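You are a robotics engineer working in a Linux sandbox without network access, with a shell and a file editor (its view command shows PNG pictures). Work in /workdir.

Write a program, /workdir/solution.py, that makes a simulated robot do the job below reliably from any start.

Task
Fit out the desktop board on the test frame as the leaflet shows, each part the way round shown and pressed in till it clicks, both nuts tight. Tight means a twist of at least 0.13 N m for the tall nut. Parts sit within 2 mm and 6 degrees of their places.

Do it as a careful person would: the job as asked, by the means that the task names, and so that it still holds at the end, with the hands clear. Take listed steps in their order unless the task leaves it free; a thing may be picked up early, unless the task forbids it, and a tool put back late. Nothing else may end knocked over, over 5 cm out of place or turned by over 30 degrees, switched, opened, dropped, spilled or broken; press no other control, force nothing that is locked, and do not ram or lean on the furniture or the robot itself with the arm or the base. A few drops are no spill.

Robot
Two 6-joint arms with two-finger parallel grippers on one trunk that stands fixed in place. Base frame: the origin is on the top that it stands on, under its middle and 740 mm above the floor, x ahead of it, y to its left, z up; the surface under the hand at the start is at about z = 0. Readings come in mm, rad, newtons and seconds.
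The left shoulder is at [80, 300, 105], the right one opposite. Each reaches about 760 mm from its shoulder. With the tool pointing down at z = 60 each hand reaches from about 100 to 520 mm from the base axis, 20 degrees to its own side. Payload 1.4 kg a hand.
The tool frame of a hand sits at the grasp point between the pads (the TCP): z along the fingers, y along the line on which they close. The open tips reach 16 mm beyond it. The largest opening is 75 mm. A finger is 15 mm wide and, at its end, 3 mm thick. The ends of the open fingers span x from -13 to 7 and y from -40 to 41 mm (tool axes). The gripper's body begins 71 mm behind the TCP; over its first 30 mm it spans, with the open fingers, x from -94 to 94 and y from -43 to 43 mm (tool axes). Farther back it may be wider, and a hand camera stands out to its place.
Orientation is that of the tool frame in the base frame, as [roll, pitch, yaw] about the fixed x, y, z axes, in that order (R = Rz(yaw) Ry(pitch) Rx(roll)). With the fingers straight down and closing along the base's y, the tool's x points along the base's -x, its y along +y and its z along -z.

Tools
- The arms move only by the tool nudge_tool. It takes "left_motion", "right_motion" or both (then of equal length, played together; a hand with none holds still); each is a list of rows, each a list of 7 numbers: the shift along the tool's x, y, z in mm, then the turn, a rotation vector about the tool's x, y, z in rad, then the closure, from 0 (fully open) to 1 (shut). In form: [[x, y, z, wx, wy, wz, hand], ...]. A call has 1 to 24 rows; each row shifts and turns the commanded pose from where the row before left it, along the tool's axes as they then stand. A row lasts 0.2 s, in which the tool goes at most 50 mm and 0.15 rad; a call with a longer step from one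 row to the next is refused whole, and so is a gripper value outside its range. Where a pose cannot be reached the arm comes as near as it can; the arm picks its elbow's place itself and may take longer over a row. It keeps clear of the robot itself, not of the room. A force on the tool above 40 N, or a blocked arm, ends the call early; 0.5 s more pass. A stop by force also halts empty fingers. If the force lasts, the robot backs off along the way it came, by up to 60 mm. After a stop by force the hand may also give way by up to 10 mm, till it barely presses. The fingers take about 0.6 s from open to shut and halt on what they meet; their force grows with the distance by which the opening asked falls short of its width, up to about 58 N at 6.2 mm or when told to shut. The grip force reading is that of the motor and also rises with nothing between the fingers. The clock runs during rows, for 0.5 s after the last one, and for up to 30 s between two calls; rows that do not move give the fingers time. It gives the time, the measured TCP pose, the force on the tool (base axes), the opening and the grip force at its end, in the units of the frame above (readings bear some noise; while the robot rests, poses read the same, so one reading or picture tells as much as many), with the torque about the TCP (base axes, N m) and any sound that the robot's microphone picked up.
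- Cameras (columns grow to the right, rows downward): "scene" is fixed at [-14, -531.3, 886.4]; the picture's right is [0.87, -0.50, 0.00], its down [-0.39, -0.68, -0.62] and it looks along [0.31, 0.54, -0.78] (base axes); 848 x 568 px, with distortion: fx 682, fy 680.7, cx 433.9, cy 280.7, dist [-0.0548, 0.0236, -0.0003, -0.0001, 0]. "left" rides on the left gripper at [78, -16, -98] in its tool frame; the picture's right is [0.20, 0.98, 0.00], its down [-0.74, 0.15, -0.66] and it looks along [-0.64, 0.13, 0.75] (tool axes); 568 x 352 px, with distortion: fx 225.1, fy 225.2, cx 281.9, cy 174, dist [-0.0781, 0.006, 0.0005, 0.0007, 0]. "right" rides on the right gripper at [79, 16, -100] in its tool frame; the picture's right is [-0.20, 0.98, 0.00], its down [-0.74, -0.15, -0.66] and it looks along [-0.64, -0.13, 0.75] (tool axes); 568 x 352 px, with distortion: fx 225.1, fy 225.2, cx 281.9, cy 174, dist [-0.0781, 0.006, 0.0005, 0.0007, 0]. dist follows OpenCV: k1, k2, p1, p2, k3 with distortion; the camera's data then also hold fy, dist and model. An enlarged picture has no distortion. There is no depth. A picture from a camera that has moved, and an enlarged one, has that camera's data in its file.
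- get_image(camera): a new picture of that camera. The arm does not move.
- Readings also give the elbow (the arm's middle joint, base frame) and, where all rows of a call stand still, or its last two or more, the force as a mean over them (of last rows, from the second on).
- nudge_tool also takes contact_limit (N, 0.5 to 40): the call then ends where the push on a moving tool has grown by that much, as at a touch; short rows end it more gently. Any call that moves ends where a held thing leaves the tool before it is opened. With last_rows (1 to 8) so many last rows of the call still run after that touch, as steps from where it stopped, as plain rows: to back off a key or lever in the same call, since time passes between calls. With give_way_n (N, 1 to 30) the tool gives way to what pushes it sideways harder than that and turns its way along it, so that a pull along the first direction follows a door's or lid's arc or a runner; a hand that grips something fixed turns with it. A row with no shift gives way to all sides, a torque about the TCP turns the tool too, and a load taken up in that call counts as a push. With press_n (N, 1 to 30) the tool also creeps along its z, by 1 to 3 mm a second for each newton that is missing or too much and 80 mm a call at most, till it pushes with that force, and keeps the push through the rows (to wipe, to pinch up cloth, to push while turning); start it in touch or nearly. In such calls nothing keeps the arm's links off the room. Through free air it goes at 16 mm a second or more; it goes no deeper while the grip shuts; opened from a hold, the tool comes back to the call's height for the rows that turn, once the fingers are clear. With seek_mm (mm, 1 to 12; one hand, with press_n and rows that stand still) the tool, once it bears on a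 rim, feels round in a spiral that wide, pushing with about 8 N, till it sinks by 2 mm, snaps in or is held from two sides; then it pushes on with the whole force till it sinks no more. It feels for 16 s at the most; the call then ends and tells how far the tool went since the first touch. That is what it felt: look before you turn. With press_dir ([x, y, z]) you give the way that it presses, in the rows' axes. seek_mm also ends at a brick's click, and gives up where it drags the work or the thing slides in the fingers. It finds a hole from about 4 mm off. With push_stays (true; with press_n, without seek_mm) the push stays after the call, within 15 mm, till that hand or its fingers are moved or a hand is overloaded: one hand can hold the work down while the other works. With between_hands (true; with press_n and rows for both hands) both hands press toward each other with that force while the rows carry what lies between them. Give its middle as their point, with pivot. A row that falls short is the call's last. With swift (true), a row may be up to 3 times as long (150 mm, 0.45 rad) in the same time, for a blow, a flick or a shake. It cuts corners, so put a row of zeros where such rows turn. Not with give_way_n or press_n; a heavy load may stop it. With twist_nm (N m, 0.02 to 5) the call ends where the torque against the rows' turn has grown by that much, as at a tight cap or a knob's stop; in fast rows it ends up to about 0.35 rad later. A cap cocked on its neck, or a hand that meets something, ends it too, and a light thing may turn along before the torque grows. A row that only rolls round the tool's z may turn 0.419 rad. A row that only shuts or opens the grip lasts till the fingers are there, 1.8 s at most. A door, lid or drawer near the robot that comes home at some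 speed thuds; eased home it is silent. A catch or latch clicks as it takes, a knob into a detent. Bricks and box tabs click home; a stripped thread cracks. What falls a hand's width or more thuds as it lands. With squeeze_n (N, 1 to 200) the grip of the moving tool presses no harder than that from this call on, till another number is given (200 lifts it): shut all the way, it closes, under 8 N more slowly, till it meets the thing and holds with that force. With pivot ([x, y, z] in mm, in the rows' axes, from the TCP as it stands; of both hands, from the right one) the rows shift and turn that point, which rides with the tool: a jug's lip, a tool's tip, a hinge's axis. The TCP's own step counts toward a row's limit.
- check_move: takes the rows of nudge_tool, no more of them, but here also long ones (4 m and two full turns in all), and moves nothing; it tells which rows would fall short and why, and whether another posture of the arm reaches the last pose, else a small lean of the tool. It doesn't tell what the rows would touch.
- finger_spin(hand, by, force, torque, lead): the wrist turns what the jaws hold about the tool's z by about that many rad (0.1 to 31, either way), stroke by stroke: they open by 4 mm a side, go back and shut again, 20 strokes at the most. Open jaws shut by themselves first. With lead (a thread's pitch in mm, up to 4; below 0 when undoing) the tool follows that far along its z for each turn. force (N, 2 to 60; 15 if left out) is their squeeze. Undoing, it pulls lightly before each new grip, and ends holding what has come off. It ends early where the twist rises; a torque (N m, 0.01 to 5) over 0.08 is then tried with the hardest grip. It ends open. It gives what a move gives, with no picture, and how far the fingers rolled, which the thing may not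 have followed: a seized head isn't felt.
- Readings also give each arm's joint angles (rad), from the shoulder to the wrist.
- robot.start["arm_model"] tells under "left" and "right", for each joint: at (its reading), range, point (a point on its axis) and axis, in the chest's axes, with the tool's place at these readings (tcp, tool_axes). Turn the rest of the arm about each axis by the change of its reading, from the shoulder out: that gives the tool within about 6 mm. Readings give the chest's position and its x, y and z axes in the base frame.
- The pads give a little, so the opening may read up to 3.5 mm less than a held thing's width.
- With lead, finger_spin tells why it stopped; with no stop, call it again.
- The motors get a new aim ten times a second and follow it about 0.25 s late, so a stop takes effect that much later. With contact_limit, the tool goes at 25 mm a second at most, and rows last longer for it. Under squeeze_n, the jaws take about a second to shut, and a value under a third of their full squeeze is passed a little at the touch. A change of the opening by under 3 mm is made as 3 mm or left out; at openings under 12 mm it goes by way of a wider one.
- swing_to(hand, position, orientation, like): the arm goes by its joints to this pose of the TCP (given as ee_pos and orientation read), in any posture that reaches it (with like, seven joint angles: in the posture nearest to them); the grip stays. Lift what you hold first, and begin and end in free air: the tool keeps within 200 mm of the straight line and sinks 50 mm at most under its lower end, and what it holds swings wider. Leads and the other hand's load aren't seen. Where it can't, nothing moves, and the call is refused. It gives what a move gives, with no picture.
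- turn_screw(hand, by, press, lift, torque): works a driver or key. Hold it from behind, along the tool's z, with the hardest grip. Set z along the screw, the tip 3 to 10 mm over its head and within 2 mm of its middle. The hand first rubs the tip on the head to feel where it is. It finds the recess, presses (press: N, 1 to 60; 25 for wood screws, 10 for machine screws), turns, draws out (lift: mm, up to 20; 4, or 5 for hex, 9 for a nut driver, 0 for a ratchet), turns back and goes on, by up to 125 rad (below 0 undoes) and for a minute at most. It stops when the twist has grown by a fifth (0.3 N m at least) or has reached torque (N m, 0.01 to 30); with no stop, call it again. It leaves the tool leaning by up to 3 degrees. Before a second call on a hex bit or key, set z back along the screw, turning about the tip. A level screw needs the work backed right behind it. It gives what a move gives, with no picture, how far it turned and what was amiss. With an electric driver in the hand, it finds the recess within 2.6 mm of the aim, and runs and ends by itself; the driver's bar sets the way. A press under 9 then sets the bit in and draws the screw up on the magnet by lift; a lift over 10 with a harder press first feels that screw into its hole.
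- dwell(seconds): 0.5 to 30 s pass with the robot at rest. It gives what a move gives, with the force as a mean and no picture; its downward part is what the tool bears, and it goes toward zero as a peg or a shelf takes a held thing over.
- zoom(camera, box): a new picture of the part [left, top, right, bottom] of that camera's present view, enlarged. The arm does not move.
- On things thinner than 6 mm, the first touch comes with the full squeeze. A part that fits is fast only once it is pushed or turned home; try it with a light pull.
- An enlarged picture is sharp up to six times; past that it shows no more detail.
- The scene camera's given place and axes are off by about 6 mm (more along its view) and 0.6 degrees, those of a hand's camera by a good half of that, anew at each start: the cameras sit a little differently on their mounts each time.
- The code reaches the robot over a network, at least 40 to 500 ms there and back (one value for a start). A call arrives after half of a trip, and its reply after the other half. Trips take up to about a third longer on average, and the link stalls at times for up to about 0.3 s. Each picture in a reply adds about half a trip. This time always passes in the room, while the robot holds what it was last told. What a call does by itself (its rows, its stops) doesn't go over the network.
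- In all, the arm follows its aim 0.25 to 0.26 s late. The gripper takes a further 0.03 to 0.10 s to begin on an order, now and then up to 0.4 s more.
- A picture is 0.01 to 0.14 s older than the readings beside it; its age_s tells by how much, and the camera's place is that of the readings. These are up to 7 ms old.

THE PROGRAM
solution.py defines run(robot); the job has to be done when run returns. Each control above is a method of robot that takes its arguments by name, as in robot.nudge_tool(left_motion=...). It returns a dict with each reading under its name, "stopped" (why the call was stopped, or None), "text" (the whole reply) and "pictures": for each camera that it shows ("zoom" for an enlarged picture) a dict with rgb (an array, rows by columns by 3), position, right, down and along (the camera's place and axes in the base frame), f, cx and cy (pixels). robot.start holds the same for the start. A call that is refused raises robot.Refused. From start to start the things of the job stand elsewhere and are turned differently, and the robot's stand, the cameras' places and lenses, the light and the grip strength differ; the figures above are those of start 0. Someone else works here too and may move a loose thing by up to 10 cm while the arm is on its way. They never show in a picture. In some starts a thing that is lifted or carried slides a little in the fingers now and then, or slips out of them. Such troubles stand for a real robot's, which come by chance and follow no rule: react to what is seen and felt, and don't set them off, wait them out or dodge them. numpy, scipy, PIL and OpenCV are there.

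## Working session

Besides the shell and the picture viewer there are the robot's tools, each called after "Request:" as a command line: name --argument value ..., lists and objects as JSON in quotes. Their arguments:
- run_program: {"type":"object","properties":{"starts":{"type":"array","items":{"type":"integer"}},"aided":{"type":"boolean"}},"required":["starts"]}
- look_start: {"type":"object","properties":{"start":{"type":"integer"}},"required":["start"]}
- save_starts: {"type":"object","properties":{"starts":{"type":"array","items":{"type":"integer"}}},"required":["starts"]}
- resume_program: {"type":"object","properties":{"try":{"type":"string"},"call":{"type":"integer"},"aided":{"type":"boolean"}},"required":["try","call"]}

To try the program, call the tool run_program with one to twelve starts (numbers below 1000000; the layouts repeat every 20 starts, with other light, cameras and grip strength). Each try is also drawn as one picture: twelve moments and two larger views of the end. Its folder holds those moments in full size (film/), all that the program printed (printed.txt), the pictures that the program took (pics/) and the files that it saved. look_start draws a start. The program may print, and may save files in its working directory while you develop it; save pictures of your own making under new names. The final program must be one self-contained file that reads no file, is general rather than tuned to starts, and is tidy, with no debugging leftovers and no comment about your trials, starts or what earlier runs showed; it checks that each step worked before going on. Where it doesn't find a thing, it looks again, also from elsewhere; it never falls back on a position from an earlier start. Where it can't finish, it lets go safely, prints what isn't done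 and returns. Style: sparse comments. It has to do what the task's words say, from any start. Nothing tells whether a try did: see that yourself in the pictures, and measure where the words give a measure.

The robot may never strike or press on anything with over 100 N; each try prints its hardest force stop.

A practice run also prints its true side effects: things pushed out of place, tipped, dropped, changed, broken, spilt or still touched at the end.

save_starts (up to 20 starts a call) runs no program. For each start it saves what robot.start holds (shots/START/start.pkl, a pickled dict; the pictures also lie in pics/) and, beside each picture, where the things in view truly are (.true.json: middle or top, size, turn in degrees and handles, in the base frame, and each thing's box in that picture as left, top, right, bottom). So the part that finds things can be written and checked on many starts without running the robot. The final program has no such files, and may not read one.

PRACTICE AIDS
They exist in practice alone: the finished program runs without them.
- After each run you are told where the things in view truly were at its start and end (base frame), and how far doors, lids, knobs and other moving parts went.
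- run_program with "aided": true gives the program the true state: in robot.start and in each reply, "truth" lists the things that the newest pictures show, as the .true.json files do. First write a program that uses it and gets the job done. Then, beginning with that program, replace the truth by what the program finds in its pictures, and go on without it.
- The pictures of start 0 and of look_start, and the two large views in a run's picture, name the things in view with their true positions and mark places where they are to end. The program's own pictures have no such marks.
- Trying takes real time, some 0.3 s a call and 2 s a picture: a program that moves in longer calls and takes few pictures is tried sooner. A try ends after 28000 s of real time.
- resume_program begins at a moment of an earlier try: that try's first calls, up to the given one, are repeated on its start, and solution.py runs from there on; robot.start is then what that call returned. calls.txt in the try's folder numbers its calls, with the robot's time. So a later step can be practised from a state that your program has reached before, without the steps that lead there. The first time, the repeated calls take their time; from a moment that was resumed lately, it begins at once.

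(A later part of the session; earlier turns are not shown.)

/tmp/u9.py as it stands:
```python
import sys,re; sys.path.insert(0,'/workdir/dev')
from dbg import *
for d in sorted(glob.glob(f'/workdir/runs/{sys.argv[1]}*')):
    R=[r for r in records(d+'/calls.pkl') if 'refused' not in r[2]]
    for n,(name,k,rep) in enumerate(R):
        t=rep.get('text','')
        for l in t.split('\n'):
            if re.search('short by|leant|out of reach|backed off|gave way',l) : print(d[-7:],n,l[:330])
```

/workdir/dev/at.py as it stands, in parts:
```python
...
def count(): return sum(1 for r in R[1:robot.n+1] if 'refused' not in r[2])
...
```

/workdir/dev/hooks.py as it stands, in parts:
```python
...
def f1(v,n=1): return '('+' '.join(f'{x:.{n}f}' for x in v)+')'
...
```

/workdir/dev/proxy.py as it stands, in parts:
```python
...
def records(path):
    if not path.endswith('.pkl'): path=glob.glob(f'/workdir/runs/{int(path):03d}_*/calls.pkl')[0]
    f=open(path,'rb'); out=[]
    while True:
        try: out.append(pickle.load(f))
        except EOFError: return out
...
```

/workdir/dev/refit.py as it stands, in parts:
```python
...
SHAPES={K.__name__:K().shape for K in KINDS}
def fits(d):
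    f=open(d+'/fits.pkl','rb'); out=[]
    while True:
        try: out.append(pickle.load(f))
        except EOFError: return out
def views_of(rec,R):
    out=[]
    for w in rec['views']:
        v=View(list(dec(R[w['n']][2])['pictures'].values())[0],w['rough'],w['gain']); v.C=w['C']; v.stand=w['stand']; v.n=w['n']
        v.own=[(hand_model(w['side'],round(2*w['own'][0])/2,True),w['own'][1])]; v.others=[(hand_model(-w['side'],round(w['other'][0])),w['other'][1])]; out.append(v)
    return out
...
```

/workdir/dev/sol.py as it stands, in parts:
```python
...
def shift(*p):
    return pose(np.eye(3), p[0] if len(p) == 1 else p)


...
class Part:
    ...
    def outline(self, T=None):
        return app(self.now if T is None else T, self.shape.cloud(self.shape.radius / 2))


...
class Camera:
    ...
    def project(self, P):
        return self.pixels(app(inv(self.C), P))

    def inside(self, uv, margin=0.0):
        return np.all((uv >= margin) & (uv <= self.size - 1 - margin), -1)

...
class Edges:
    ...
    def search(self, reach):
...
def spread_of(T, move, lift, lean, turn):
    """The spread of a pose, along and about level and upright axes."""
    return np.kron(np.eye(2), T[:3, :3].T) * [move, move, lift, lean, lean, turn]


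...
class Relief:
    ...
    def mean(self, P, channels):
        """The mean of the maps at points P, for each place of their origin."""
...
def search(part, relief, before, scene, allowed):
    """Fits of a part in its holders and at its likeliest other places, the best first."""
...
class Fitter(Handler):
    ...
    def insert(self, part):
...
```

```bash
cd /workdir; cat dev/full.py dev/hooks.py dev/lg.py dev/views.py dev/refit.py dev/det3.py dev/fv.py dev/br.py dev/at.py; cat /tmp/u4.py /tmp/u8.py /tmp/u6.py; ls runs | tail -30; df -h . | tail -1
```

```text
import sys,os; sys.path.insert(0,'/workdir/dev')
from hooks import *
import hooks
class Cap(BaseException): pass
def note(*a):
    log('##',*a); print(f'[{hooks.ROBOT.n}]',*[str(x)[:400 if 'Traceback' not in str(x) else 4000] for x in a],file=open('brief.txt','a'))
def patch(cap,attempts,go_on):
    sol.print=lambda *a:note(*a); sol.ATTEMPTS=attempts
    fit=Job.fit
    def fit2(self,part):
        checkpoint(self); t=hooks.ROBOT.t; note('>',part.name)
        try: fit(self,part)
        except Trouble as e:
            if not go_on: raise
            note('FAILED',e); self.clear_hands(); return
        o=part.offset(); note(f'ok {part.name} {o[0]:.1f} {o[1]:.1f} {np.degrees(o[2]):.1f} k{part.clicks} {hooks.ROBOT.t-t:.0f}s')
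    Job.fit=fit2
    for owner,name in ((Job,'look_near'),(Job,'look_under'),(Job,'look_everywhere'),(Job,'move_aside'),(Handler,'hand_over'),(Handler,'lay_down'),(Fitter,'shove'),(Fitter,'stands'),(Fitter,'poke'),(Job,'withdraw'),(Handler,'grasp'),(Fitter,'hover'),(Handler,'let_go'),(Fitter,'tighten')):
        def mk(f,name):
            def g(self,*a,**k):
                if name=='withdraw' and isinstance(sys.exc_info()[1],ValueError): note(traceback.format_exc())
                if hooks.ROBOT.n>cap and name in('withdraw','grasp'): raise Cap()
                log('--',name,getattr(a[0],'name','') if a else ''); return f(self,*a,**k)
            return g
        setattr(owner,name,mk(getattr(owner,name),name))
    wrap(Job,'spot',lambda r,dt,self,parts,*a:log('spot',*[f'{p.name[:4]}{f1(p.T[:3,3],0) if p.T is not None else None}+{len(p.guesses)}' for p in parts],f'{dt:.0f}s'))
def end(job):
    print(f'calls {hooks.ROBOT.n} t {hooks.ROBOT.t:.0f} cpu {time.process_time():.0f}', 'undone',[p.name[:4] for p in job.things if not p.done])
def runner(cap=1650,attempts=4,go_on=True):
    def run(robot):
        robot=Log(robot); install(robot); patch(cap,attempts,go_on); jobs=[]
        wrap(Job,'__init__',lambda r,dt,self,*a:jobs.append(self))
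        try: sol.run(robot)
        except Cap: note('CAP')
        except Exception:
            note(traceback.format_exc()); print('CRASH')
        end(jobs[0])
    return run
run=runner()
def resume(path,only=None,cap=900,attempts=4,skip=0):
    def run(robot):
        job=restore(robot,path); patch(cap,attempts,True)
        try:
            for p in [p for p in job.things if not p.done][skip:][:only]: job.fit(p)
            job.clear_hands()
        except Cap: note('CAP')
        except Exception:
            note(traceback.format_exc()); print('CRASH')
        end(job)
    return run
from dbg import *
import os,traceback,builtins
LOG=None; ROBOT=None; NPIC=[0]
def log(*a):
    print(f'[{ROBOT.n} {ROBOT.t:.0f}s]',*a,file=LOG,flush=True)
def f1(v,n=1): return '('+' '.join(f'{x:.{n}f}' for x in v)+')'
def crop(v,shape,T,scene,text=None,size=(426,264),which=(0,1)):
    w=copy.copy(v); s=size[0]/v.size[0]
    w.rgb=cv2.resize(v.rgb,size,interpolation=cv2.INTER_AREA); w.f=v.f*s; w.c=(v.c+.5)*s-.5; w.size=np.array(size,float)
    return draw(w,[(shape,T),(FIXTURES,HERE)]+scene+v.hidden_by(),1,which,text)
def keep(fit,part):
    V=[dict(n=v.n,C=v.C,rough=v.rough,gain=v.arm.gain,stand=v.arm.name if v.stand is v.arm else v.n,side=v.arm.side,own=(v.op,v.own[0][1]),other=(v.op2,v.others[0][1])) for v in fit.views]
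    names={id(t.shape):type(t).__name__ for t in RIG.things}
    pickle.dump(dict(n=ROBOT.n,part=type(part).__name__,T=fit.T,views=V,scene=[(names[id(s)],T) for s,T in fit.scene if id(s) in names],held=part.holder and part.holder.name,e=fit.edges,a=fit.anchored),FITS); FITS.flush()
def save_fit(fit,tag):
    os.makedirs('fits',exist_ok=True)
    mont([crop(v,fit.shape,fit.T,fit.scene,f'{tag} e{fit.edges:.2f} a{fit.anchored:.2f}' if k==0 else None) for k,v in enumerate(fit.views)],f'fits/{ROBOT.n:04d}_{tag}.jpg',len(fit.views),1,['']*9)
def install(robot,pics=True):
    global LOG,ROBOT,FITS
    FITS=open('fits.pkl','wb')
    def snap(v,dt,self,arm,*a,**k):
        global RIG
        RIG=self; v.n=ROBOT.n; v.op=arm.opening; v.op2=arm.other.opening
    wrap(Rig,'snap',snap)
    ROBOT=robot; LOG=open('log.txt','w')
    def sight(fit,dt,self,part,arms,*a,**k):
        s=f'  sight e{fit.edges:.2f} a{fit.anchored:.2f} c{fit.colours:.2f}'
        if part.seat is not None and gap(fit.T,part.seat)[0]<40: s+=' seat'+f1(tw(inv(part.seat)@fit.T))
        if part.holder: s+=' tip'+f1(app(part.grip.G,[-1,0,TIP]))+' z'+f1(part.grip.G[:3,2],2)
        for arm in arms: s+=f' {arm.name[0]}fix'+f1(arm.tool[:3,3]-(inv(arm.fix)@arm.tool)[:3,3])
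        log(s,f'{dt:.1f}s')
        keep(fit,part)
        if pics: save_fit(fit,part.name[:4])
    wrap(Handler,'sight',sight)
    def insp(fit,dt,self,part):
        log(f'inspect {part.name} e{fit.edges:.2f} c{fit.colours:.2f} t{fit.trust:.2f} at',f1(fit.T[:3,3]),'z',f1(fit.T[:3,2],2),f'{dt:.1f}s')
        keep(fit,part)
        if pics: save_fit(fit,'i'+part.name[:4])
    wrap(Handler,'inspect',insp)
    def gs(g): return 'tip'+f1(app(g.G,[-1,0,TIP]),0)+' z'+f1(g.G[:3,2],1)+f' w{g.width}'
    wrap(Planner,'plan',lambda pl,dt,self,part,*a:log('plan',part.name,f'{self.cost:.1f}',pl and [a.name[0]+' '+gs(g) for a,g in pl],f'{dt:.1f}s'))
    def call(rep,dt,self,control,**k):
        if control in('zoom','get_image'): return
        h='left' if 'left_motion' in k or k.get('hand')=='left' else 'right'; arm=getattr(self,h)
        opts={a:b for a,b in k.items() if 'motion' not in a and a not in('press_dir','pivot')}; rows=k.get(h+'_motion')
        extra={a:b for a,b in rep.items() if not a.startswith(('left','right','chest')) and a not in('t','text','pictures','stopped','truth') and not a.startswith('stop')}
        grip=rows and not np.any(np.array(rows)[:,:6])
        if opts or rep['stopped'] or extra or grip: log(f'  {h[0]} {control[:6]} {len(rows or [])} {opts} tip',f1(app(arm.tool,[0,0,TIP])),'F',f1(arm.force,0),f'open {arm.opening:.1f}'+(f' G{rep[h+"_gripper_force"]:.0f}' if arm.closure==1 else ''),(rep['stopped'] or '')[:75],extra or '')
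    wrap(Rig,'call',call)
def checkpoint(r):
    os.makedirs('cp',exist_ok=True); robot=r.robot; r.robot=None
    V=r.first_views; r.first_views=None
    if not os.path.exists('first.pkl'): pickle.dump(V,open('first.pkl','wb'))
    pickle.dump(r,open(f'cp/{ROBOT.n:04d}.pkl','wb')); r.robot=robot; r.first_views=V; log('CP')
def restore(robot,path):
    r=pickle.load(open(path,'rb')); r.robot=Log(robot); install(r.robot)
    r.first_views=pickle.load(open(os.path.dirname(path)+'/../first.pkl','rb'))
    for a in r.arms: a.take(robot.start)
    for p in r.things: p.shape=Shape(type(p).solids,p.shiny)
    return r
import sys,glob,re
# lg.py RUN from to [maxcols]: compact log
d=glob.glob(f'/workdir/runs/{sys.argv[1]}')[0]; a=int(sys.argv[2]) if len(sys.argv)>2 else 0; b=int(sys.argv[3]) if len(sys.argv)>3 else 1e9
full=len(sys.argv)>4; n=0; last=None
for l in open(d+'/log.txt'):
    m=re.match(r'\[(\d+) (\d+)s\]\s*(.*)',l)
    if m: n=int(m[1]); t=m[3]
    else: t=l.rstrip()
    t=re.sub(r",? ?'hardest press[^}]*",'',t).replace(' {} ',' ').replace('  {}','')
    if re.match(r'[lr] nudge_ \d+ tip.*open [\d.]+( G\d+)? *$',t) and 'nudge_ 1 ' not in t: continue
    if not a<=n<=b or t=='CP' and not full: continue
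    if not full:
        if re.match(r'[lr] nudge_ 1 .*open [\d.]+( G\d+)?\s*$',t): t=t[0]+' jaws '+t.split('open ')[1].strip()
        t=re.sub(r' [\d.]+s$','',t); t=re.sub(r' tip\([^)]*\) z\([^)]*\)','',t) if 'seat' in t else t; t=re.sub(r' [lr]fix\([^)]*\)','',t)
        t=t.replace('sight ','').replace("{'press_n': ",'P').replace('nudge_ ','')
    short=len(t)<28 or t.startswith('e0') and 'seat' not in t
    if short and not full: print((' | ' if last else f'\n{n} ')+t[:16 if t.startswith('e0') else 99].replace(' a0.00',''),end='')
    else: print(f'\n{n} '+t[:260],end='')
    last=short
print()
from dbg import *
import os
class Stub:
    class Refused(Exception): pass
    def __init__(s,rep): s.rep=rep
    def zoom(s,**k): return s.rep
    get_image=zoom
def job_at(run,n):
    d=f'/workdir/runs/{run}'; cp=max(f for f in glob.glob(d+'/cp/*.pkl') if int(f[-8:-4])<=n)
    r=pickle.load(open(cp,'rb')); r.current=None; r.__dict__.setdefault('mishaps',[])
    if os.path.exists(d+'/first.pkl'): r.first_views=pickle.load(open(d+'/first.pkl','rb'))
    for p in r.things:
        p.shape=Shape(type(p).solids,p.shiny); p.__dict__.setdefault('planted',p.done); p.__dict__.setdefault('clicks',0)
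    return r,records(d+'/calls.pkl')
def views(r,R,a,b,register=True):
    V=[]
    for n in range(1,b+1):
        name,k,rep=R[n]
        if 'left_ee_pos' in rep:
            for arm in r.arms: arm.take(rep)
        if n>=a and name in('zoom','get_image'):
            arm=getattr(r,k['camera']); arm.fix=HERE; r.robot=Stub(dec(rep)); v=r.snap(arm,k.get('box')); v.n=n
            v.ok=r.register(arm,v) if register else None; V.append(v)
    return V
def state(run,n):
    d=f'/workdir/runs/{run}'; r=pickle.load(open(f'{d}/tr/{n:04d}.pkl','rb'))
    for p in r.things: p.shape=Shape(type(p).solids,p.shiny)
    return r
def upgrade(r):
    for a in r.arms: a.__dict__.setdefault('shunned',[])
    for p in r.things:
        p.__dict__.setdefault('pushes',0); p.__dict__.setdefault('source',p.T if p.holder else None)
        if p.grip is not None and not hasattr(p.grip,'empty'): p.grip.empty=p.grip.plain.empty=0.7*p.grip.least-2
    return r
_state=state
def state(run,n): return upgrade(_state(run,n))
"""refit(builder, kind, runs): bundle-fit a parametric part model to logged fits"""
import sys; sys.path.insert(0,'/workdir/dev')
from hooks import *
import cad
from cad import P
SHAPES={K.__name__:K().shape for K in KINDS}
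def fits(d):
    f=open(d+'/fits.pkl','rb'); out=[]
    while True:
        try: out.append(pickle.load(f))
        except EOFError: return out
def views_of(rec,R):
    out=[]
    for w in rec['views']:
        v=View(list(dec(R[w['n']][2])['pictures'].values())[0],w['rough'],w['gain']); v.C=w['C']; v.stand=w['stand']; v.n=w['n']
        v.own=[(hand_model(w['side'],round(2*w['own'][0])/2,True),w['own'][1])]; v.others=[(hand_model(-w['side'],round(w['other'][0])),w['other'][1])]; out.append(v)
    return out
def load(runs,kind,keep=lambda r:True):
    out=[]
    for run in runs:
        for d in sorted(glob.glob(f'/workdir/runs/{run}*')):
            if not os.path.exists(d+'/fits.pkl'): continue
            F=[r for r in fits(d) if r['part']==kind and keep(r)]
            if F:
                R=records(d+'/calls.pkl')
                for r in F: r['V']=views_of(r,R); r['S']=[(TABLE,HERE)]+[(SHAPES[k],T) for k,T in r['scene']]; r['dir']=d; out.append(r)
    return out
def refit(builder,recs,shiny=False,blurs=(1,.8,.6,.5,.4,.3,.3,.25,.25,.2,.2),fixed=(),show=8,sig=1.0,size=(380,235)):
    bodies={};cams={};pairs=[]
    for i,r in enumerate(recs):
        bodies[i]=[builder,r['T'],[1.5,1.5,1.5,.05,.05,.05],r['T']]
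        for v in r['V']:
            cams[i,v.stand]=[v.C,v.C,(.7,.003)]; pairs.append((v,(i,v.stand),i,[(FIXTURES,HERE)]+r['S']+v.hidden_by()))
    cad.bundle(bodies,cams,pairs,blurs,par_sig=sig,fixed=fixed,shiny=shiny)
    sh=Shape(builder())
    if show: mont([crop(v,sh,bodies[b][1],occ[1:],size=size,which=(0,)) for v,c,b,occ in pairs[::len(pairs)//show or 1][:show]],'/tmp/a.png',4 if size[0]<400 else 2,1)
    return bodies
def reinit(builder,recs,shiny=False,offs=((0,0,0),(0,0,2.5),(0,0,-2.5),(0,0,5))):
    sh=Shape(builder(),shiny)
    for r in recs:
        for v in r['V']: v.rough=v.C.copy(); v.doubt=np.diag(np.repeat([.5,.002],3))
        F=[Fit(sh,r['T']@shift(o),np.diag(np.repeat([2,.04],3)),r['V'],r['S'],1.5) for o in offs]
        f=max(F,key=lambda f:f.edges); print(f"{r['n']}:{r['e']:.2f}>{f.edges:.2f}",f1(tw(inv(r['T'])@f.T)[:3]),end=' '); r['T']=f.T
        for v in r['V']: v.C=v.rough
    print()
def sides(builder,recs,b,seat,dirs,shiny=False,size=(568,351),cols=2):
    sh=Shape(builder(),shiny); T=[]
    for i,r in enumerate(recs):
        if len(r['V'])>2 and seat: print(r['n'],f1(tw(inv(shift(seat))@b[i][1])),end=' ')
        for v in r['V']:
            y=inv(b[i][1])[:3]@v.C[:,3]; T.append((unit(y),v.f/norm(y),v,i))
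    out=[]
    for d in dirs:
        _,_,v,i=max(T,key=lambda t:t[0]@unit(d)+.02*t[1]); T=[t for t in T if t[2] is not v]
        out.append(crop(v,sh,b[i][1],recs[i]['S'],size=size,which=(0,)))
    mont(out,'/tmp/a.png',cols,1)
"""det3.py RUNGLOB..: spot() on first.pkl against the layout's truth"""
import sys,glob; sys.path.insert(0,'/workdir/dev')
from det import *
def one(d):
    n=int(d.split('start')[1].split('_')[0].split('/')[0]); TR=truth(n%20); t=time.time()
    if d.endswith('survey.pkl'):
        V=pickle.load(open(d,'rb'))[0]
        for v in V: v.rgb=v.rgb.astype(np.float32)
    else: V=pickle.load(open(d,'rb'))
    job=Job.__new__(Job); job.things=[K() for K in KINDS]; job.first_views=None
    job.spot(job.things,V,BENCH_AREA); out=[]
    for p in job.things:
        tr=[(x,th) for m,x,th in TR if KEY[p.name] in m]
        ok=[any(norm(app(T,p.shape.centre)-x)<7 and abs(np.degrees(angle(T[:3,2],EZ))-th['tilt'])<12 for x,th in tr) for T in [p.T]+p.guesses if T is not None]
        if tr and not(ok and ok[0]): out.append(f"{p.name[:4]}:{ok.index(True) if True in ok else 'MISS'}")
    a,b=job.things[2:4]
    if a.T is not None and b.T is not None and gap(a.T,b.T)[0]<12: out.append('SAME')
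    print(d.split('/')[-2][:3],n,f'{time.time()-t:.0f}s',*out,flush=True)
if __name__=='__main__':
    for g in sys.argv[1:]:
        for d in sorted(glob.glob(g)): one(d)
import sys,glob; sys.path.insert(0,'/workdir/dev')
from mont import *
import os
if os.path.exists('/tmp/a.png'): os.remove('/tmp/a.png')
d=glob.glob(f'/workdir/runs/{sys.argv[1]}*')[0]; tiles=[]
for n in sys.argv[3:]:
    n,*k=n.split(':')
    for f in sorted(glob.glob(f'{d}/fits/{int(n):04d}_*')):
        im=cv2.imread(f); T=[im[:,x:x+426] for x in range(0,im.shape[1],426)]
        tiles+=[(t,f'{n}:{i}') for i,t in enumerate(T) if not k or str(i) in k[0]]
mont([t for t,_ in tiles],'/tmp/a.png',int(sys.argv[2]),1,[l for _,l in tiles])
import sys,glob,re
for d in sorted(glob.glob(f'/workdir/runs/{sys.argv[1]}*'),key=lambda d:int(d.split('start')[1].split('_')[0])):
    out=[]
    for l in open(d+'/brief.txt'):
        l=l.strip()
        m=re.match(r'\[(\d+)\] > (.*)',l)
        if m: n0=int(m[1]); name=m[2]; continue
        m=re.match(r'\[(\d+)\] ok .* ([\d.-]+) ([\d.-]+) ([\d.-]+) k(\d+) (\d+)s',l)
        if m: out.append(f'{name[:3]}{int(m[1])-n0}'+(f'({m[2]} {m[3]} {m[4]})' if float(m[2])>1.3 or abs(float(m[3]))>1.2 else '')+('' if int(m[5])==(0 if name in('processor','cooler','nut') else 1) else f'k{m[5]}')); continue
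        l=re.sub(r'\] [a-z ]+: (the )?','] ',l); out.append('\n  '+l[:130]+' |' )
    print('==',d.split('/')[-1],' '.join(out))
"""at.py RUN N...: replays with the run's code from the last checkpoint; dumps the job at each trouble up to call N -> runs/RUN/tr/n.pkl"""
import sys,os,importlib.util,pickle,glob
sys.path.insert(0,'/workdir/dev')
RUN=run=sys.argv[1]; d=f"/workdir/runs/{run}"
spec=importlib.util.spec_from_file_location('sol',f'/workdir/dev/sol_{run[:3]}.py'); sol=importlib.util.module_from_spec(spec); sys.modules['sol']=sol; spec.loader.exec_module(sol)
from dbg import *
os.makedirs(d+'/tr',exist_ok=True); R=records(d+'/calls.pkl')
live=[i for i,r in enumerate(R) if 'refused' not in r[2]]
def before(owner,name,f):
    g=getattr(owner,name)
    def h(*a,**k): f(*a,**k); return g(*a,**k)
    setattr(owner,name,h)
def dump(job,n):
    robot,V=job.robot,job.first_views; job.robot=job.first_views=None; pickle.dump(job,open(f'{d}/tr/{n:04d}.pkl','wb')); job.robot,job.first_views=robot,V
def count(): return sum(1 for r in R[1:robot.n+1] if 'refused' not in r[2])
def on_trouble(self):
    n=count()
    if n not in done: done.add(n); dump(self,n); print(RUN,n,sys.exc_info()[1])
    if n>=N: raise End('ok')
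def on_call(self,*a,**k):
    if count()==N: dump(self,N)
    if count()>N: raise End('ok')
before(Job,'withdraw',on_trouble); before(Rig,'call',on_call)
before(Rig,'route',lambda self,arm,goal:setattr(self,'last_route',(arm.name,arm.q.copy(),goal)))
before(Rig,'play',lambda self,arm,path,**k:setattr(self,'last_play',(arm.name,arm.q.copy(),np.array(path))))
sol.print=lambda *a:None; sol.ATTEMPTS=4; done=set()
for N in map(int,sys.argv[2:]):
    cp=max(f for f in glob.glob(d+'/cp/*.pkl') if int(f[-8:-4])<N); n0=int(cp[-8:-4])
    job=pickle.load(open(cp,'rb')); job.first_views=pickle.load(open(d+'/first.pkl','rb'))
    for p in job.things: p.shape=Shape(type(p).solids,p.shiny)
    robot=Replay.__new__(Replay); robot.R=R; robot.n=live[n0]; robot.t=0; job.robot=robot
    k=len([f for f in glob.glob(d+'/cp/*.pkl') if f<cp])
    try: job.fit(job.things[k])
    except End as e:
        if str(e)!='ok': print(RUN,N,e)
    except Trouble as e: print(e)
import sys; sys.path.insert(0,'/workdir/dev')
from refit import *
# frozen-at-hover vs logged free fits
for run in sys.argv[2:]:
  d=glob.glob(f'/workdir/runs/025_start{run}')[0]; R=records(d+'/calls.pkl'); F=fits(d); hand=None; line=''
  for a,b in zip(F,F[1:]):
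    if b['part'] not in sys.argv[1].split(','): continue
    if not(a['held'] and b['held']==a['held'] and b['n']-a['n']==5 and len(a['views'])==4 and len(b['views'])==4): hand=None; continue
    h=a['held']; va,vb=[[v for v in r['views'] if v['stand']==h][0] for r in (a,b)]
    if hand is None: hand=inv(va['C'])@a['T']; line+=f"\n{run} {a['part'][:4]} {a['n']} e{a['e']:.2f}:"
    S=[(TABLE,HERE)]+[(SHAPES[q],T) for q,T in b['scene']]; V=views_of(b,R); blur=1.2
    for v in V: v.doubt=np.diag(np.repeat([0.4+0.6*blur,0.002+0.003*blur],3))
    T0=vb['rough']@hand
    f=Fit(SHAPES[b['part']],T0,np.diag(np.repeat([.02,.0004],3)),V,S,blur,True,h,.2)
    g=Fit(SHAPES[b['part']],T0,np.diag(np.repeat([.4,.01],3)),V,S,blur,True,h,.2)
    line+=f" {f.edges*100:.0f}/{g.edges*100:.0f}({norm((f.T-g.T)[:2,3]):.1f})"
  print(line,end='')
import sys,collections; sys.path.insert(0,'/workdir/dev')
from refit import *
D=collections.defaultdict(list)
for d in sorted(glob.glob('/workdir/runs/02[45]_start*')):
    last=None
    for r in fits(d):
        if not r['held'] : last=None; continue
        V=[v for v in r['views'] if v['stand']==r['held']]
        if not V: continue
        v=V[0]; G=inv(r['T'])@v['C']@v['own'][1]; y=G[:3,1]; op=v['own'][0]
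        n=len(r['views'])
        if n==4 and last==4: continue
        last=n
        p=app(G,[-1,0,10])
        if r['part'] in('Nut','Beeper'): key=(r['part'],'r',round(op/3)*3); row=[p[:2]@y[:2],np.degrees(y[2]),0]
        else:
            k=np.argmax(abs(y)); key=(r['part'],'xyz'[k],round(op/3)*3); s=np.sign(y[k])
            n0=np.eye(3)[k]*s; loc=G[:3,:3].T@n0
            row=[p[k],np.degrees(loc[2]),np.degrees(loc[0])]
        D[key+(n,)].append(row+[r['e']])
for k in sorted(D):
    A=np.array(D[k])
    if len(A)>=8:
        m=np.median(A,0); print(*k,len(A),'med',m,'mad',(1.48*np.median(abs(A-m),0))[:3],'p90',np.percentile(abs(A-m),90,0)[:3])
import sys,glob; sys.path.insert(0,'/workdir/dev')
from det import *
kind=sys.argv[1]; ims=[]
for run in sys.argv[2:]:
    d=glob.glob(f'/workdir/runs/{run}')[0]; n=int(d.split('start')[1]); TR=truth(n%20); V=pickle.load(open(d+'/first.pkl','rb'))
    job=pickle.load(open(sorted(glob.glob(d+'/cp/*'))[0],'rb'))
    for p in job.things: p.shape=Shape(type(p).solids,p.shiny)
    rel=Relief(V,*BENCH_AREA); p=[t for t in job.things if t.name==kind][0]
    scene=[(TABLE,HERE)]+[(t.shape,t.T) for t in job.things if t.name not in('nut','beeper')]
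    allowed=np.float32(ground(rel.P[...,0],rel.P[...,1])<0)*rel.free(scene[1:])*np.where(rel.free([(HOLDERS,HERE)]),1,.7).astype(np.float32)
    G=rel.guesses(p,allowed,40); tr=[(x,th) for m,x,th in TR if KEY[kind] in m]
    print(run,'truth',[(x.round(),th['tilt']) for x,th in tr]); s=''
    for k,T in enumerate(G):
        c=app(T,p.shape.centre); true=any(norm(c-x)<12 for x,_ in tr)
        if k<12 or true:
            f=try_pose(p.shape,T,best_views(V,p.shape,T,scene,3),scene); ok=any(norm(app(f.T,p.shape.centre)-x)<7 for x,_ in tr)
            s+=f" {k}{'*' if ok else '?' if true else ''}({c[0]:.0f},{c[1]:.0f})e{f.edges*100:.0f}c{f.colours*100:.0f}q{f.quality*100:.0f}"
    print(s)
    for x,_ in tr:
        for v in best_views(V,p.shape,shift(x)@shift(-p.shape.centre),scene,2):
            im=cv2.getRectSubPix(np.ascontiguousarray(v.rgb[...,::-1]),(110,110),tuple(map(float,v.project(x))))
            ims.append(cv2.resize((np.clip(im,0,1)*255).astype(np.uint8),None,fx=1.8,fy=1.8,interpolation=cv2.INTER_CUBIC))
mont(ims,'/tmp/a.png',8,1)
017_start4
018_start0
019_start0
020_start0
021_start0
022_start0
022_start1
022_start10
022_start4
023_start0
024_start11
024_start16
024_start19
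024_start2
024_start3
024_start5
024_start6
024_start7
024_start8
024_start9
025_start20
025_start21
025_start24
025_start30
025_start32
025_start33
025_start34
025_start35
025_start37
025_start38
/dev/vda        252G   15G   67G  18% /
```

```bash
cd /workdir; cat runs/025_start35/brief.txt | tail -22; ls runs/025_start35; grep -n "heard" runs/025_start35/log.txt | sed 's/{.press_n.*tip/tip/' | cut -c1-170 | tail -14
```

```text
[520] > fan
[573] ok fan 0.2 -0.2 0.2 k1 74s
[573] > memory stick
[748] ok memory stick 0.2 1.5 2.7 k1 267s
[748] > memory stick
[844] ok memory stick 0.5 0.6 0.3 k1 133s
[844] > power module
[909] ok power module 0.4 0.8 0.7 k1 84s
[909] > boot stick
[964] ok boot stick 0.3 -0.4 0.6 k1 66s
[964] > beeper
[1054] beeper: the beeper does not line up with its socket
[1123] beeper: the beeper is not seen at its socket
[1192] ok beeper 0.1 0.2 0.4 k1 353s
[1192] > graphics card
[1209] graphics card: the graphics card has slipped out of the fingers
[1228] graphics card: an arm cannot go on
[1237] graphics card: an arm cannot go on
[1298] ok graphics card 0.1 -0.1 0.2 k1 181s
[1298] > test card
[1372] ok test card 0.1 -0.3 0.3 k1 80s
[1375] The board is fitted out.
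brief.txt
calls.pkl
calls.txt
cp
film
film.png
first.pkl
fits
fits.pkl
log.txt
pics
printed.txt
solution.py
273:[566 964s]   l nudge_ 8 tip (7.5 -21.2 40.5) F (-2 6 21) open 49.0 G58  {'heard': 'snap'}
351:[698 1155s]   l nudge_ 8 tip (-45.7 29.8 20.8) F (-1 0 13) open 5.9 G58  {'heard': 'snap'}
440:[839 1364s]   l nudge_ 8 tip (-71.2 30.7 16.6) F (-0 -3 21) open 5.9 G59  {'heard': 'snap'}
475:[902 1449s]   l nudge_ 8 tip (33.4 -89.6 20.4) F (-3 1 20) open 9.5 G59  {'heard': 'snap'}
502:[957 1515s]   r nudge_ 8 tip (70.7 -38.7 31.6) F (3 2 12) open 17.1 G56  {'heard': 'snap'}
594:[1185 1868s]   l nudge_ 8 tip (68.9 26.0 14.4) F (3 -0 14) open 11.5 G58  {'heard': 'snap'}
659:[1291 2048s]   l nudge_ 8 tip (7.4 61.5 39.8) F (2 -1 27) open 11.2 G58  {'heard': 'snap'}
689:[1365 2129s]   r nudge_ 8 tip (40.7 88.2 38.2) F (1 4 14) open 7.0 G59  {'heard': 'snap'}
```

```bash
cd /workdir; cat > /tmp/v1.py <<'E'
import re,glob,collections,numpy as np
D=collections.defaultdict(list)
for f in glob.glob('/workdir/runs/02[45]_start*/log.txt'):
    for l in open(f):
        m=re.search(r'sight e([\d.]+) a([\d.]+) c([\d.]+)( seat)?',l)
        if m and m[4] and float(m[2])>0: D[l.count('fix')].append(float(m[2]))
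for k,v in D.items(): print(k,len(v),np.percentile(v,[0,.3,1,3,10,50]))
E
python3 /tmp/v1.py; python3 /tmp/u9.py 025 | cut -c1-260 | head -20
```

```text
2 1671 [0.31   0.3501 0.647  0.67   0.73   0.81  ]
1 966 [0.69 0.71 0.73 0.75 0.78 0.84]
start24 917 right hand out of reach, approached as far as the arm can: row 4 (row 4: the arm would meet the robot's body; short by 3.0 mm and 0.0 rad)
start34 898 right hand out of reach, approached as far as the arm can: row 3 (row 3: the arm would meet the robot's body; short by 3.0 mm and 0.0 rad)
start35 1228 right hand out of reach, approached as far as the arm can: row 4 (row 4: the arm would meet the robot's body; short by 4.0 mm and 0.0 rad)
start35 1229 right hand out of reach, approached as far as the arm can: row 3 (row 3: the arm would meet the robot's body; short by 5.0 mm and 0.0 rad)
start35 1237 right hand out of reach, approached as far as the arm can: row 4 (row 4: the arm would meet the robot's body; short by 5.0 mm and 0.0 rad)
start35 1238 right hand out of reach, approached as far as the arm can: row 2 (row 2: the arm would meet the robot's body; short by 5.0 mm and 0.0 rad)
```

```bash
cd /workdir; python3 dev/lg.py 025_start35 964 1192 | cut -c1-150 | awk 'NR%1==0' | head -120
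```

```text
964 e0.66 a0.75 c0.73 seat(-0.3 -0.1 -0.5 0.5 0.3 0.1)
964 ## ok boot stick 0.3 -0.4 0.6 k1
964 ## > beeper
969 inspect beeper e0.87 c0.67 t0.87 at (-93.3 -136.9 -14.5) z (0.80 -0.60 -0.01)
969 plan beeper 5.7 ['r tip(1 -3 18) z(0.3 -1.0 0.0) w12', 'l tip(1 0 7) z(0.3 0.1 1.0) w10.8', 'r tip(-0 1 13) z(-0.1 0.2 -1.0) w12']
969 -- grasp beeper | r jaws 28.0 | e0.75 a0.88 c0.7 | e0.69 a0.88 c0.7 | r jaws 11.2 G59 | e0.78 c0.6
978 plan beeper 5.1 ['r tip(0 -4 18) z(0.2 -1.0 -0.0) w12', 'l tip(0 -0 7) z(0.0 -0.0 1.0) w10.8', 'r tip(0 -1 13) z(0.1 -0.2 -1.0) w12']
978 -- hand_over beeper | l jaws 23.5 | e0.81 c0.6 | e0.75 c0.6 | l jaws 9.5 G59 | r jaws 25.2 | e0.74 c0.5
991 plan beeper 3.0 ['l tip(-1 1 9) z(0.0 -0.0 1.0) w10.8', 'r tip(-0 1 13) z(-0.1 0.2 -1.0) w12']
991 -- hand_over beeper | r jaws 25.2 | e0.79 c0.5 | e0.76 c0.6 | r jaws 11.5 G59 | l jaws 23.5 | e0.56 c0.5
1005 plan beeper -0.0 ['r tip(-1 2 11) z(-0.1 0.2 -1.0) w12']
1005 -- hover beeper
1008 e0.71 a0.00 c0.56 seat(-1.7 -1.9 33.0 -1.3 -0.7 -0.2)
1013 e0.78 a0.76 c0.59 seat(-2.8 -2.3 30.6 -1.2 -1.2 0.5)
1018 e0.63 a0.73 c0.62 seat(1.1 2.5 10.1 0.3 0.1 -0.1)
1023 e0.68 a0.71 c0.64 seat(-1.9 0.5 7.6 0.7 0.3 -0.1)
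1028 e0.68 a0.73 c0.63 seat(0.2 1.6 11.8 1.8 0.3 -0.6)
1033 e0.67 a0.73 c0.63 seat(0.1 -0.4 9.3 -2.1 -1.2 0.8)
1038 e0.65 a0.74 c0.63 seat(1.2 0.4 9.3 0.4 0.6 -0.1)
1043 e0.65 a0.74 c0.64 seat(0.3 0.6 8.2 2.8 1.2 -0.4)
1048 e0.62 a0.73 c0.63 seat(-0.1 1.1 13.5 0.2 -1.3 -1.2)
1053 e0.57 a0.73 c0.63 seat(-0.1 0.2 6.5 0.9 -0.3 0.2)
1054 ## beeper: the beeper does not line up with its socket
1054 -- withdraw 
1055 e0.63 a0.00 c0.55 seat(0.3 1.7 11.7 0.2 -0.0 0.3)
1055 plan beeper 2.2 ['r tip(-1 3 14) z(-0.1 0.2 -1.0) w12']
1055 -- hover beeper
1058 e0.74 a0.00 c0.53 seat(1.8 -2.6 31.3 -4.4 1.6 -0.5)
1063 e0.78 a0.75 c0.58 seat(0.3 -2.1 31.2 -4.7 1.3 0.8)
1068 e0.66 a0.70 c0.66 seat(0.1 -0.8 9.0 2.2 0.1 -1.5)
1073 e0.62 a0.70 c0.64 seat(-0.0 2.3 13.4 2.7 -0.3 -1.0)
1078 e0.67 a0.70 c0.64 seat(-0.2 0.5 6.2 -1.9 0.3 1.2)
1083 e0.64 a0.71 c0.64 seat(-0.3 -1.0 11.0 -2.8 -1.2 1.4)
1088 e0.62 a0.69 c0.64 seat(1.3 -0.7 8.6 0.8 0.3 -0.5)
1093 e0.68 a0.72 c0.64 seat(0.5 -1.2 11.4 -0.6 0.8 -0.1)
1098 e0.68 a0.71 c0.64 seat(0.8 -0.8 9.9 -0.4 0.1 0.6)
1099 r 9 P6} tip (66.6 28.9 19.6) F (5 3 6) open 11.5 G59  
1103 e0.71 a0.70 c0.64 seat(-0.1 0.9 5.4 1.9 0.3 0.7)
1104 r 8 P14} tip (66.8 29.2 20.1) F (1 -0 14) open 11.5 G59  
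1105 r 8 P22} tip (66.0 29.4 19.2) F (1 -0 22) open 11.5 G59  
1106 r 8 P30} tip (63.9 28.6 13.9) F (0 -2 27) open 11.5 G59  
1113 r 6 P1} tip (65.8 38.3 20.2) F (-6 -3 10) open 11.5 G60  
1113 -- let_go beeper | r jaws 28.3
1119 e0.19 a0.67 c0.25 seat(0.1 -0.8 2.0 2.8 -3.3 -0.1)
1123 e0.20 a0.68 c0.22 seat(-0.0 -1.0 1.8 4.1 -3.4 -0.1)
1123 ## beeper: the beeper is not seen at its socket
1123 -- withdraw  | -- stands beeper
1131 e0.18 a0.66 c0.32 seat(-1.2 -0.2 5.3 1.8 -9.0 -0.0)
1135 e0.27 a0.66 c0.31 seat(-1.7 -0.9 7.5 2.7 -9.2 -0.0)
1140 inspect beeper e0.23 c0.33 t0.16 at (71.1 34.5 3.1) z (-0.22 -0.07 0.97)
1140 -- look_near beeper | spot beep(64 41 1)+3
1153 inspect beeper e0.79 c0.54 t0.79 at (65.2 40.2 -0.2) z (-0.01 0.00 1.00)
1153 plan beeper 0.3 ['l tip(0 0 13) z(0.0 0.0 -1.0) w12']
1153 -- grasp beeper | l jaws 27.7
1156 e0.67 a0.87 c0.67 seat(-2.5 14.9 -2.6 -0.9 -0.1 177.5)
1158 e0.66 a0.88 c0.63 seat(-2.5 14.9 -2.5 -0.8 -0.4 177.5)
1160 l jaws 11.5 G59
1162 e0.72 a0.00 c0.63 seat(-3.2 12.9 24.3 -0.4 3.1 178.3)
1162 plan beeper -0.3 ['l tip(-1 -1 16) z(-0.0 -0.0 -1.0) w12']
1162 -- hover beeper
1164 e0.74 a0.00 c0.61 seat(0.2 1.4 31.9 0.0 0.4 0.1)
1169 e0.77 a0.83 c0.63 seat(0.9 -0.1 33.4 2.7 -0.7 0.0)
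1174 e0.74 a0.81 c0.60 seat(-1.8 0.2 9.0 -1.0 0.8 0.2)
1179 e0.72 a0.82 c0.61 seat(0.3 0.2 11.1 -0.8 0.5 0.6)
1180 l 9 P6} tip (69.0 25.4 16.1) F (4 -2 5) open 11.5 G59  
1184 e0.81 a0.80 c0.61 seat(-0.3 -1.5 1.7 -3.4 1.5 0.8)
1185 l 8 P14} tip (68.9 26.0 14.4) F (3 -0 14) open 11.5 G58  {'heard': 'snap'}
1186 l 6 P1} tip (69.1 26.0 15.8) F (-5 5 4) open 11.5 G59  
1186 -- let_go beeper | l jaws 28.3
1192 e0.65 a0.81 c0.65 seat(-0.0 0.1 0.1 0.4 -0.2 0.0)
1192 ## ok beeper 0.1 0.2 0.4 k1 | ## > graphics card
```

```bash
cd /workdir; ls runs/025_start35/film | head -30; ls runs/025_start35/pics | wc -l; cat runs/025_start35/printed.txt | tail -5; cat > /tmp/v2.py <<'E'
import sys; sys.path.insert(0,'/workdir/dev')
from refit import *
d=glob.glob(f'/workdir/runs/{sys.argv[1]}')[0]; R=records(d+'/calls.pkl'); F=fits(d); K=eval(sys.argv[2]); p=K(); p.seat=shift(p.seats[0]); last=0
for r in F:
    if r['n']<int(sys.argv[3]) or len(r['views'])<4 or r['a']<.5 or r['n']-last<12: continue
    V=views_of(r,R); V=[v for v in V if v.inside(v.project(p.outline(p.seat)),2).mean()>.6]
    if not V: continue
    last=r['n']
    for v in V: v.rough=v.C
    S=[(TABLE,HERE),(SHAPES[r['part']],r['T'])]+[(SHAPES[q],T) for q,T in r['scene'] if q!=K.__name__]
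    f=Fit(p.shape,p.seat,spread_of(p.seat,1,2,.05,.05),V,S,2,True,None,.2)
    print(r['n'],len(V),f'{f.edges:.2f}',f1(tw(inv(p.seat)@f.T)))
E
python3 /tmp/v2.py 025_start35 Boot 964
```

```text
00_0s.png
01_52s.png
02_133s.png
03_215s.png
04_338s.png
05_530s.png
06_731s.png
07_955s.png
08_1175s.png
09_1453s.png
10_1793s.png
11_2146s.png
1370
calls 1375 t 2146 cpu 363 undone []
964 4 0.77 (0.1 -0.2 -0.1 0.3 -0.6 0.3)
1013 1 0.71 (0.0 0.7 -0.0 1.5 0.1 0.8)
1028 1 0.71 (0.2 0.3 -0.6 0.1 -0.4 2.9)
1043 1 0.69 (0.1 0.2 0.1 0.6 -0.1 1.0)
1063 1 0.81 (-0.0 0.8 0.1 1.9 0.1 0.7)
1078 1 0.70 (-0.1 1.2 0.0 2.5 0.2 2.1)
1093 1 0.72 (-0.1 1.1 -0.1 2.2 0.3 1.3)
1119 1 0.63 (0.3 0.4 -0.0 1.6 -3.1 1.0)
1131 1 0.63 (0.7 -0.5 -0.6 -0.3 -5.3 -0.5)
1273 2 0.81 (1.4 -1.0 -0.4 -4.2 -2.9 1.4)
1288 2 0.86 (1.4 -1.1 -0.2 -4.2 -3.1 1.2)
1319 2 0.68 (-0.1 0.5 1.1 -1.3 -1.3 -1.6)
1334 2 0.69 (-0.1 0.5 1.2 -1.2 -1.7 -1.7)
1349 2 0.70 (-0.0 0.6 1.3 -1.1 -1.8 -1.5)
1364 2 0.71 (0.2 0.0 1.2 -2.2 -2.6 -1.1)
```

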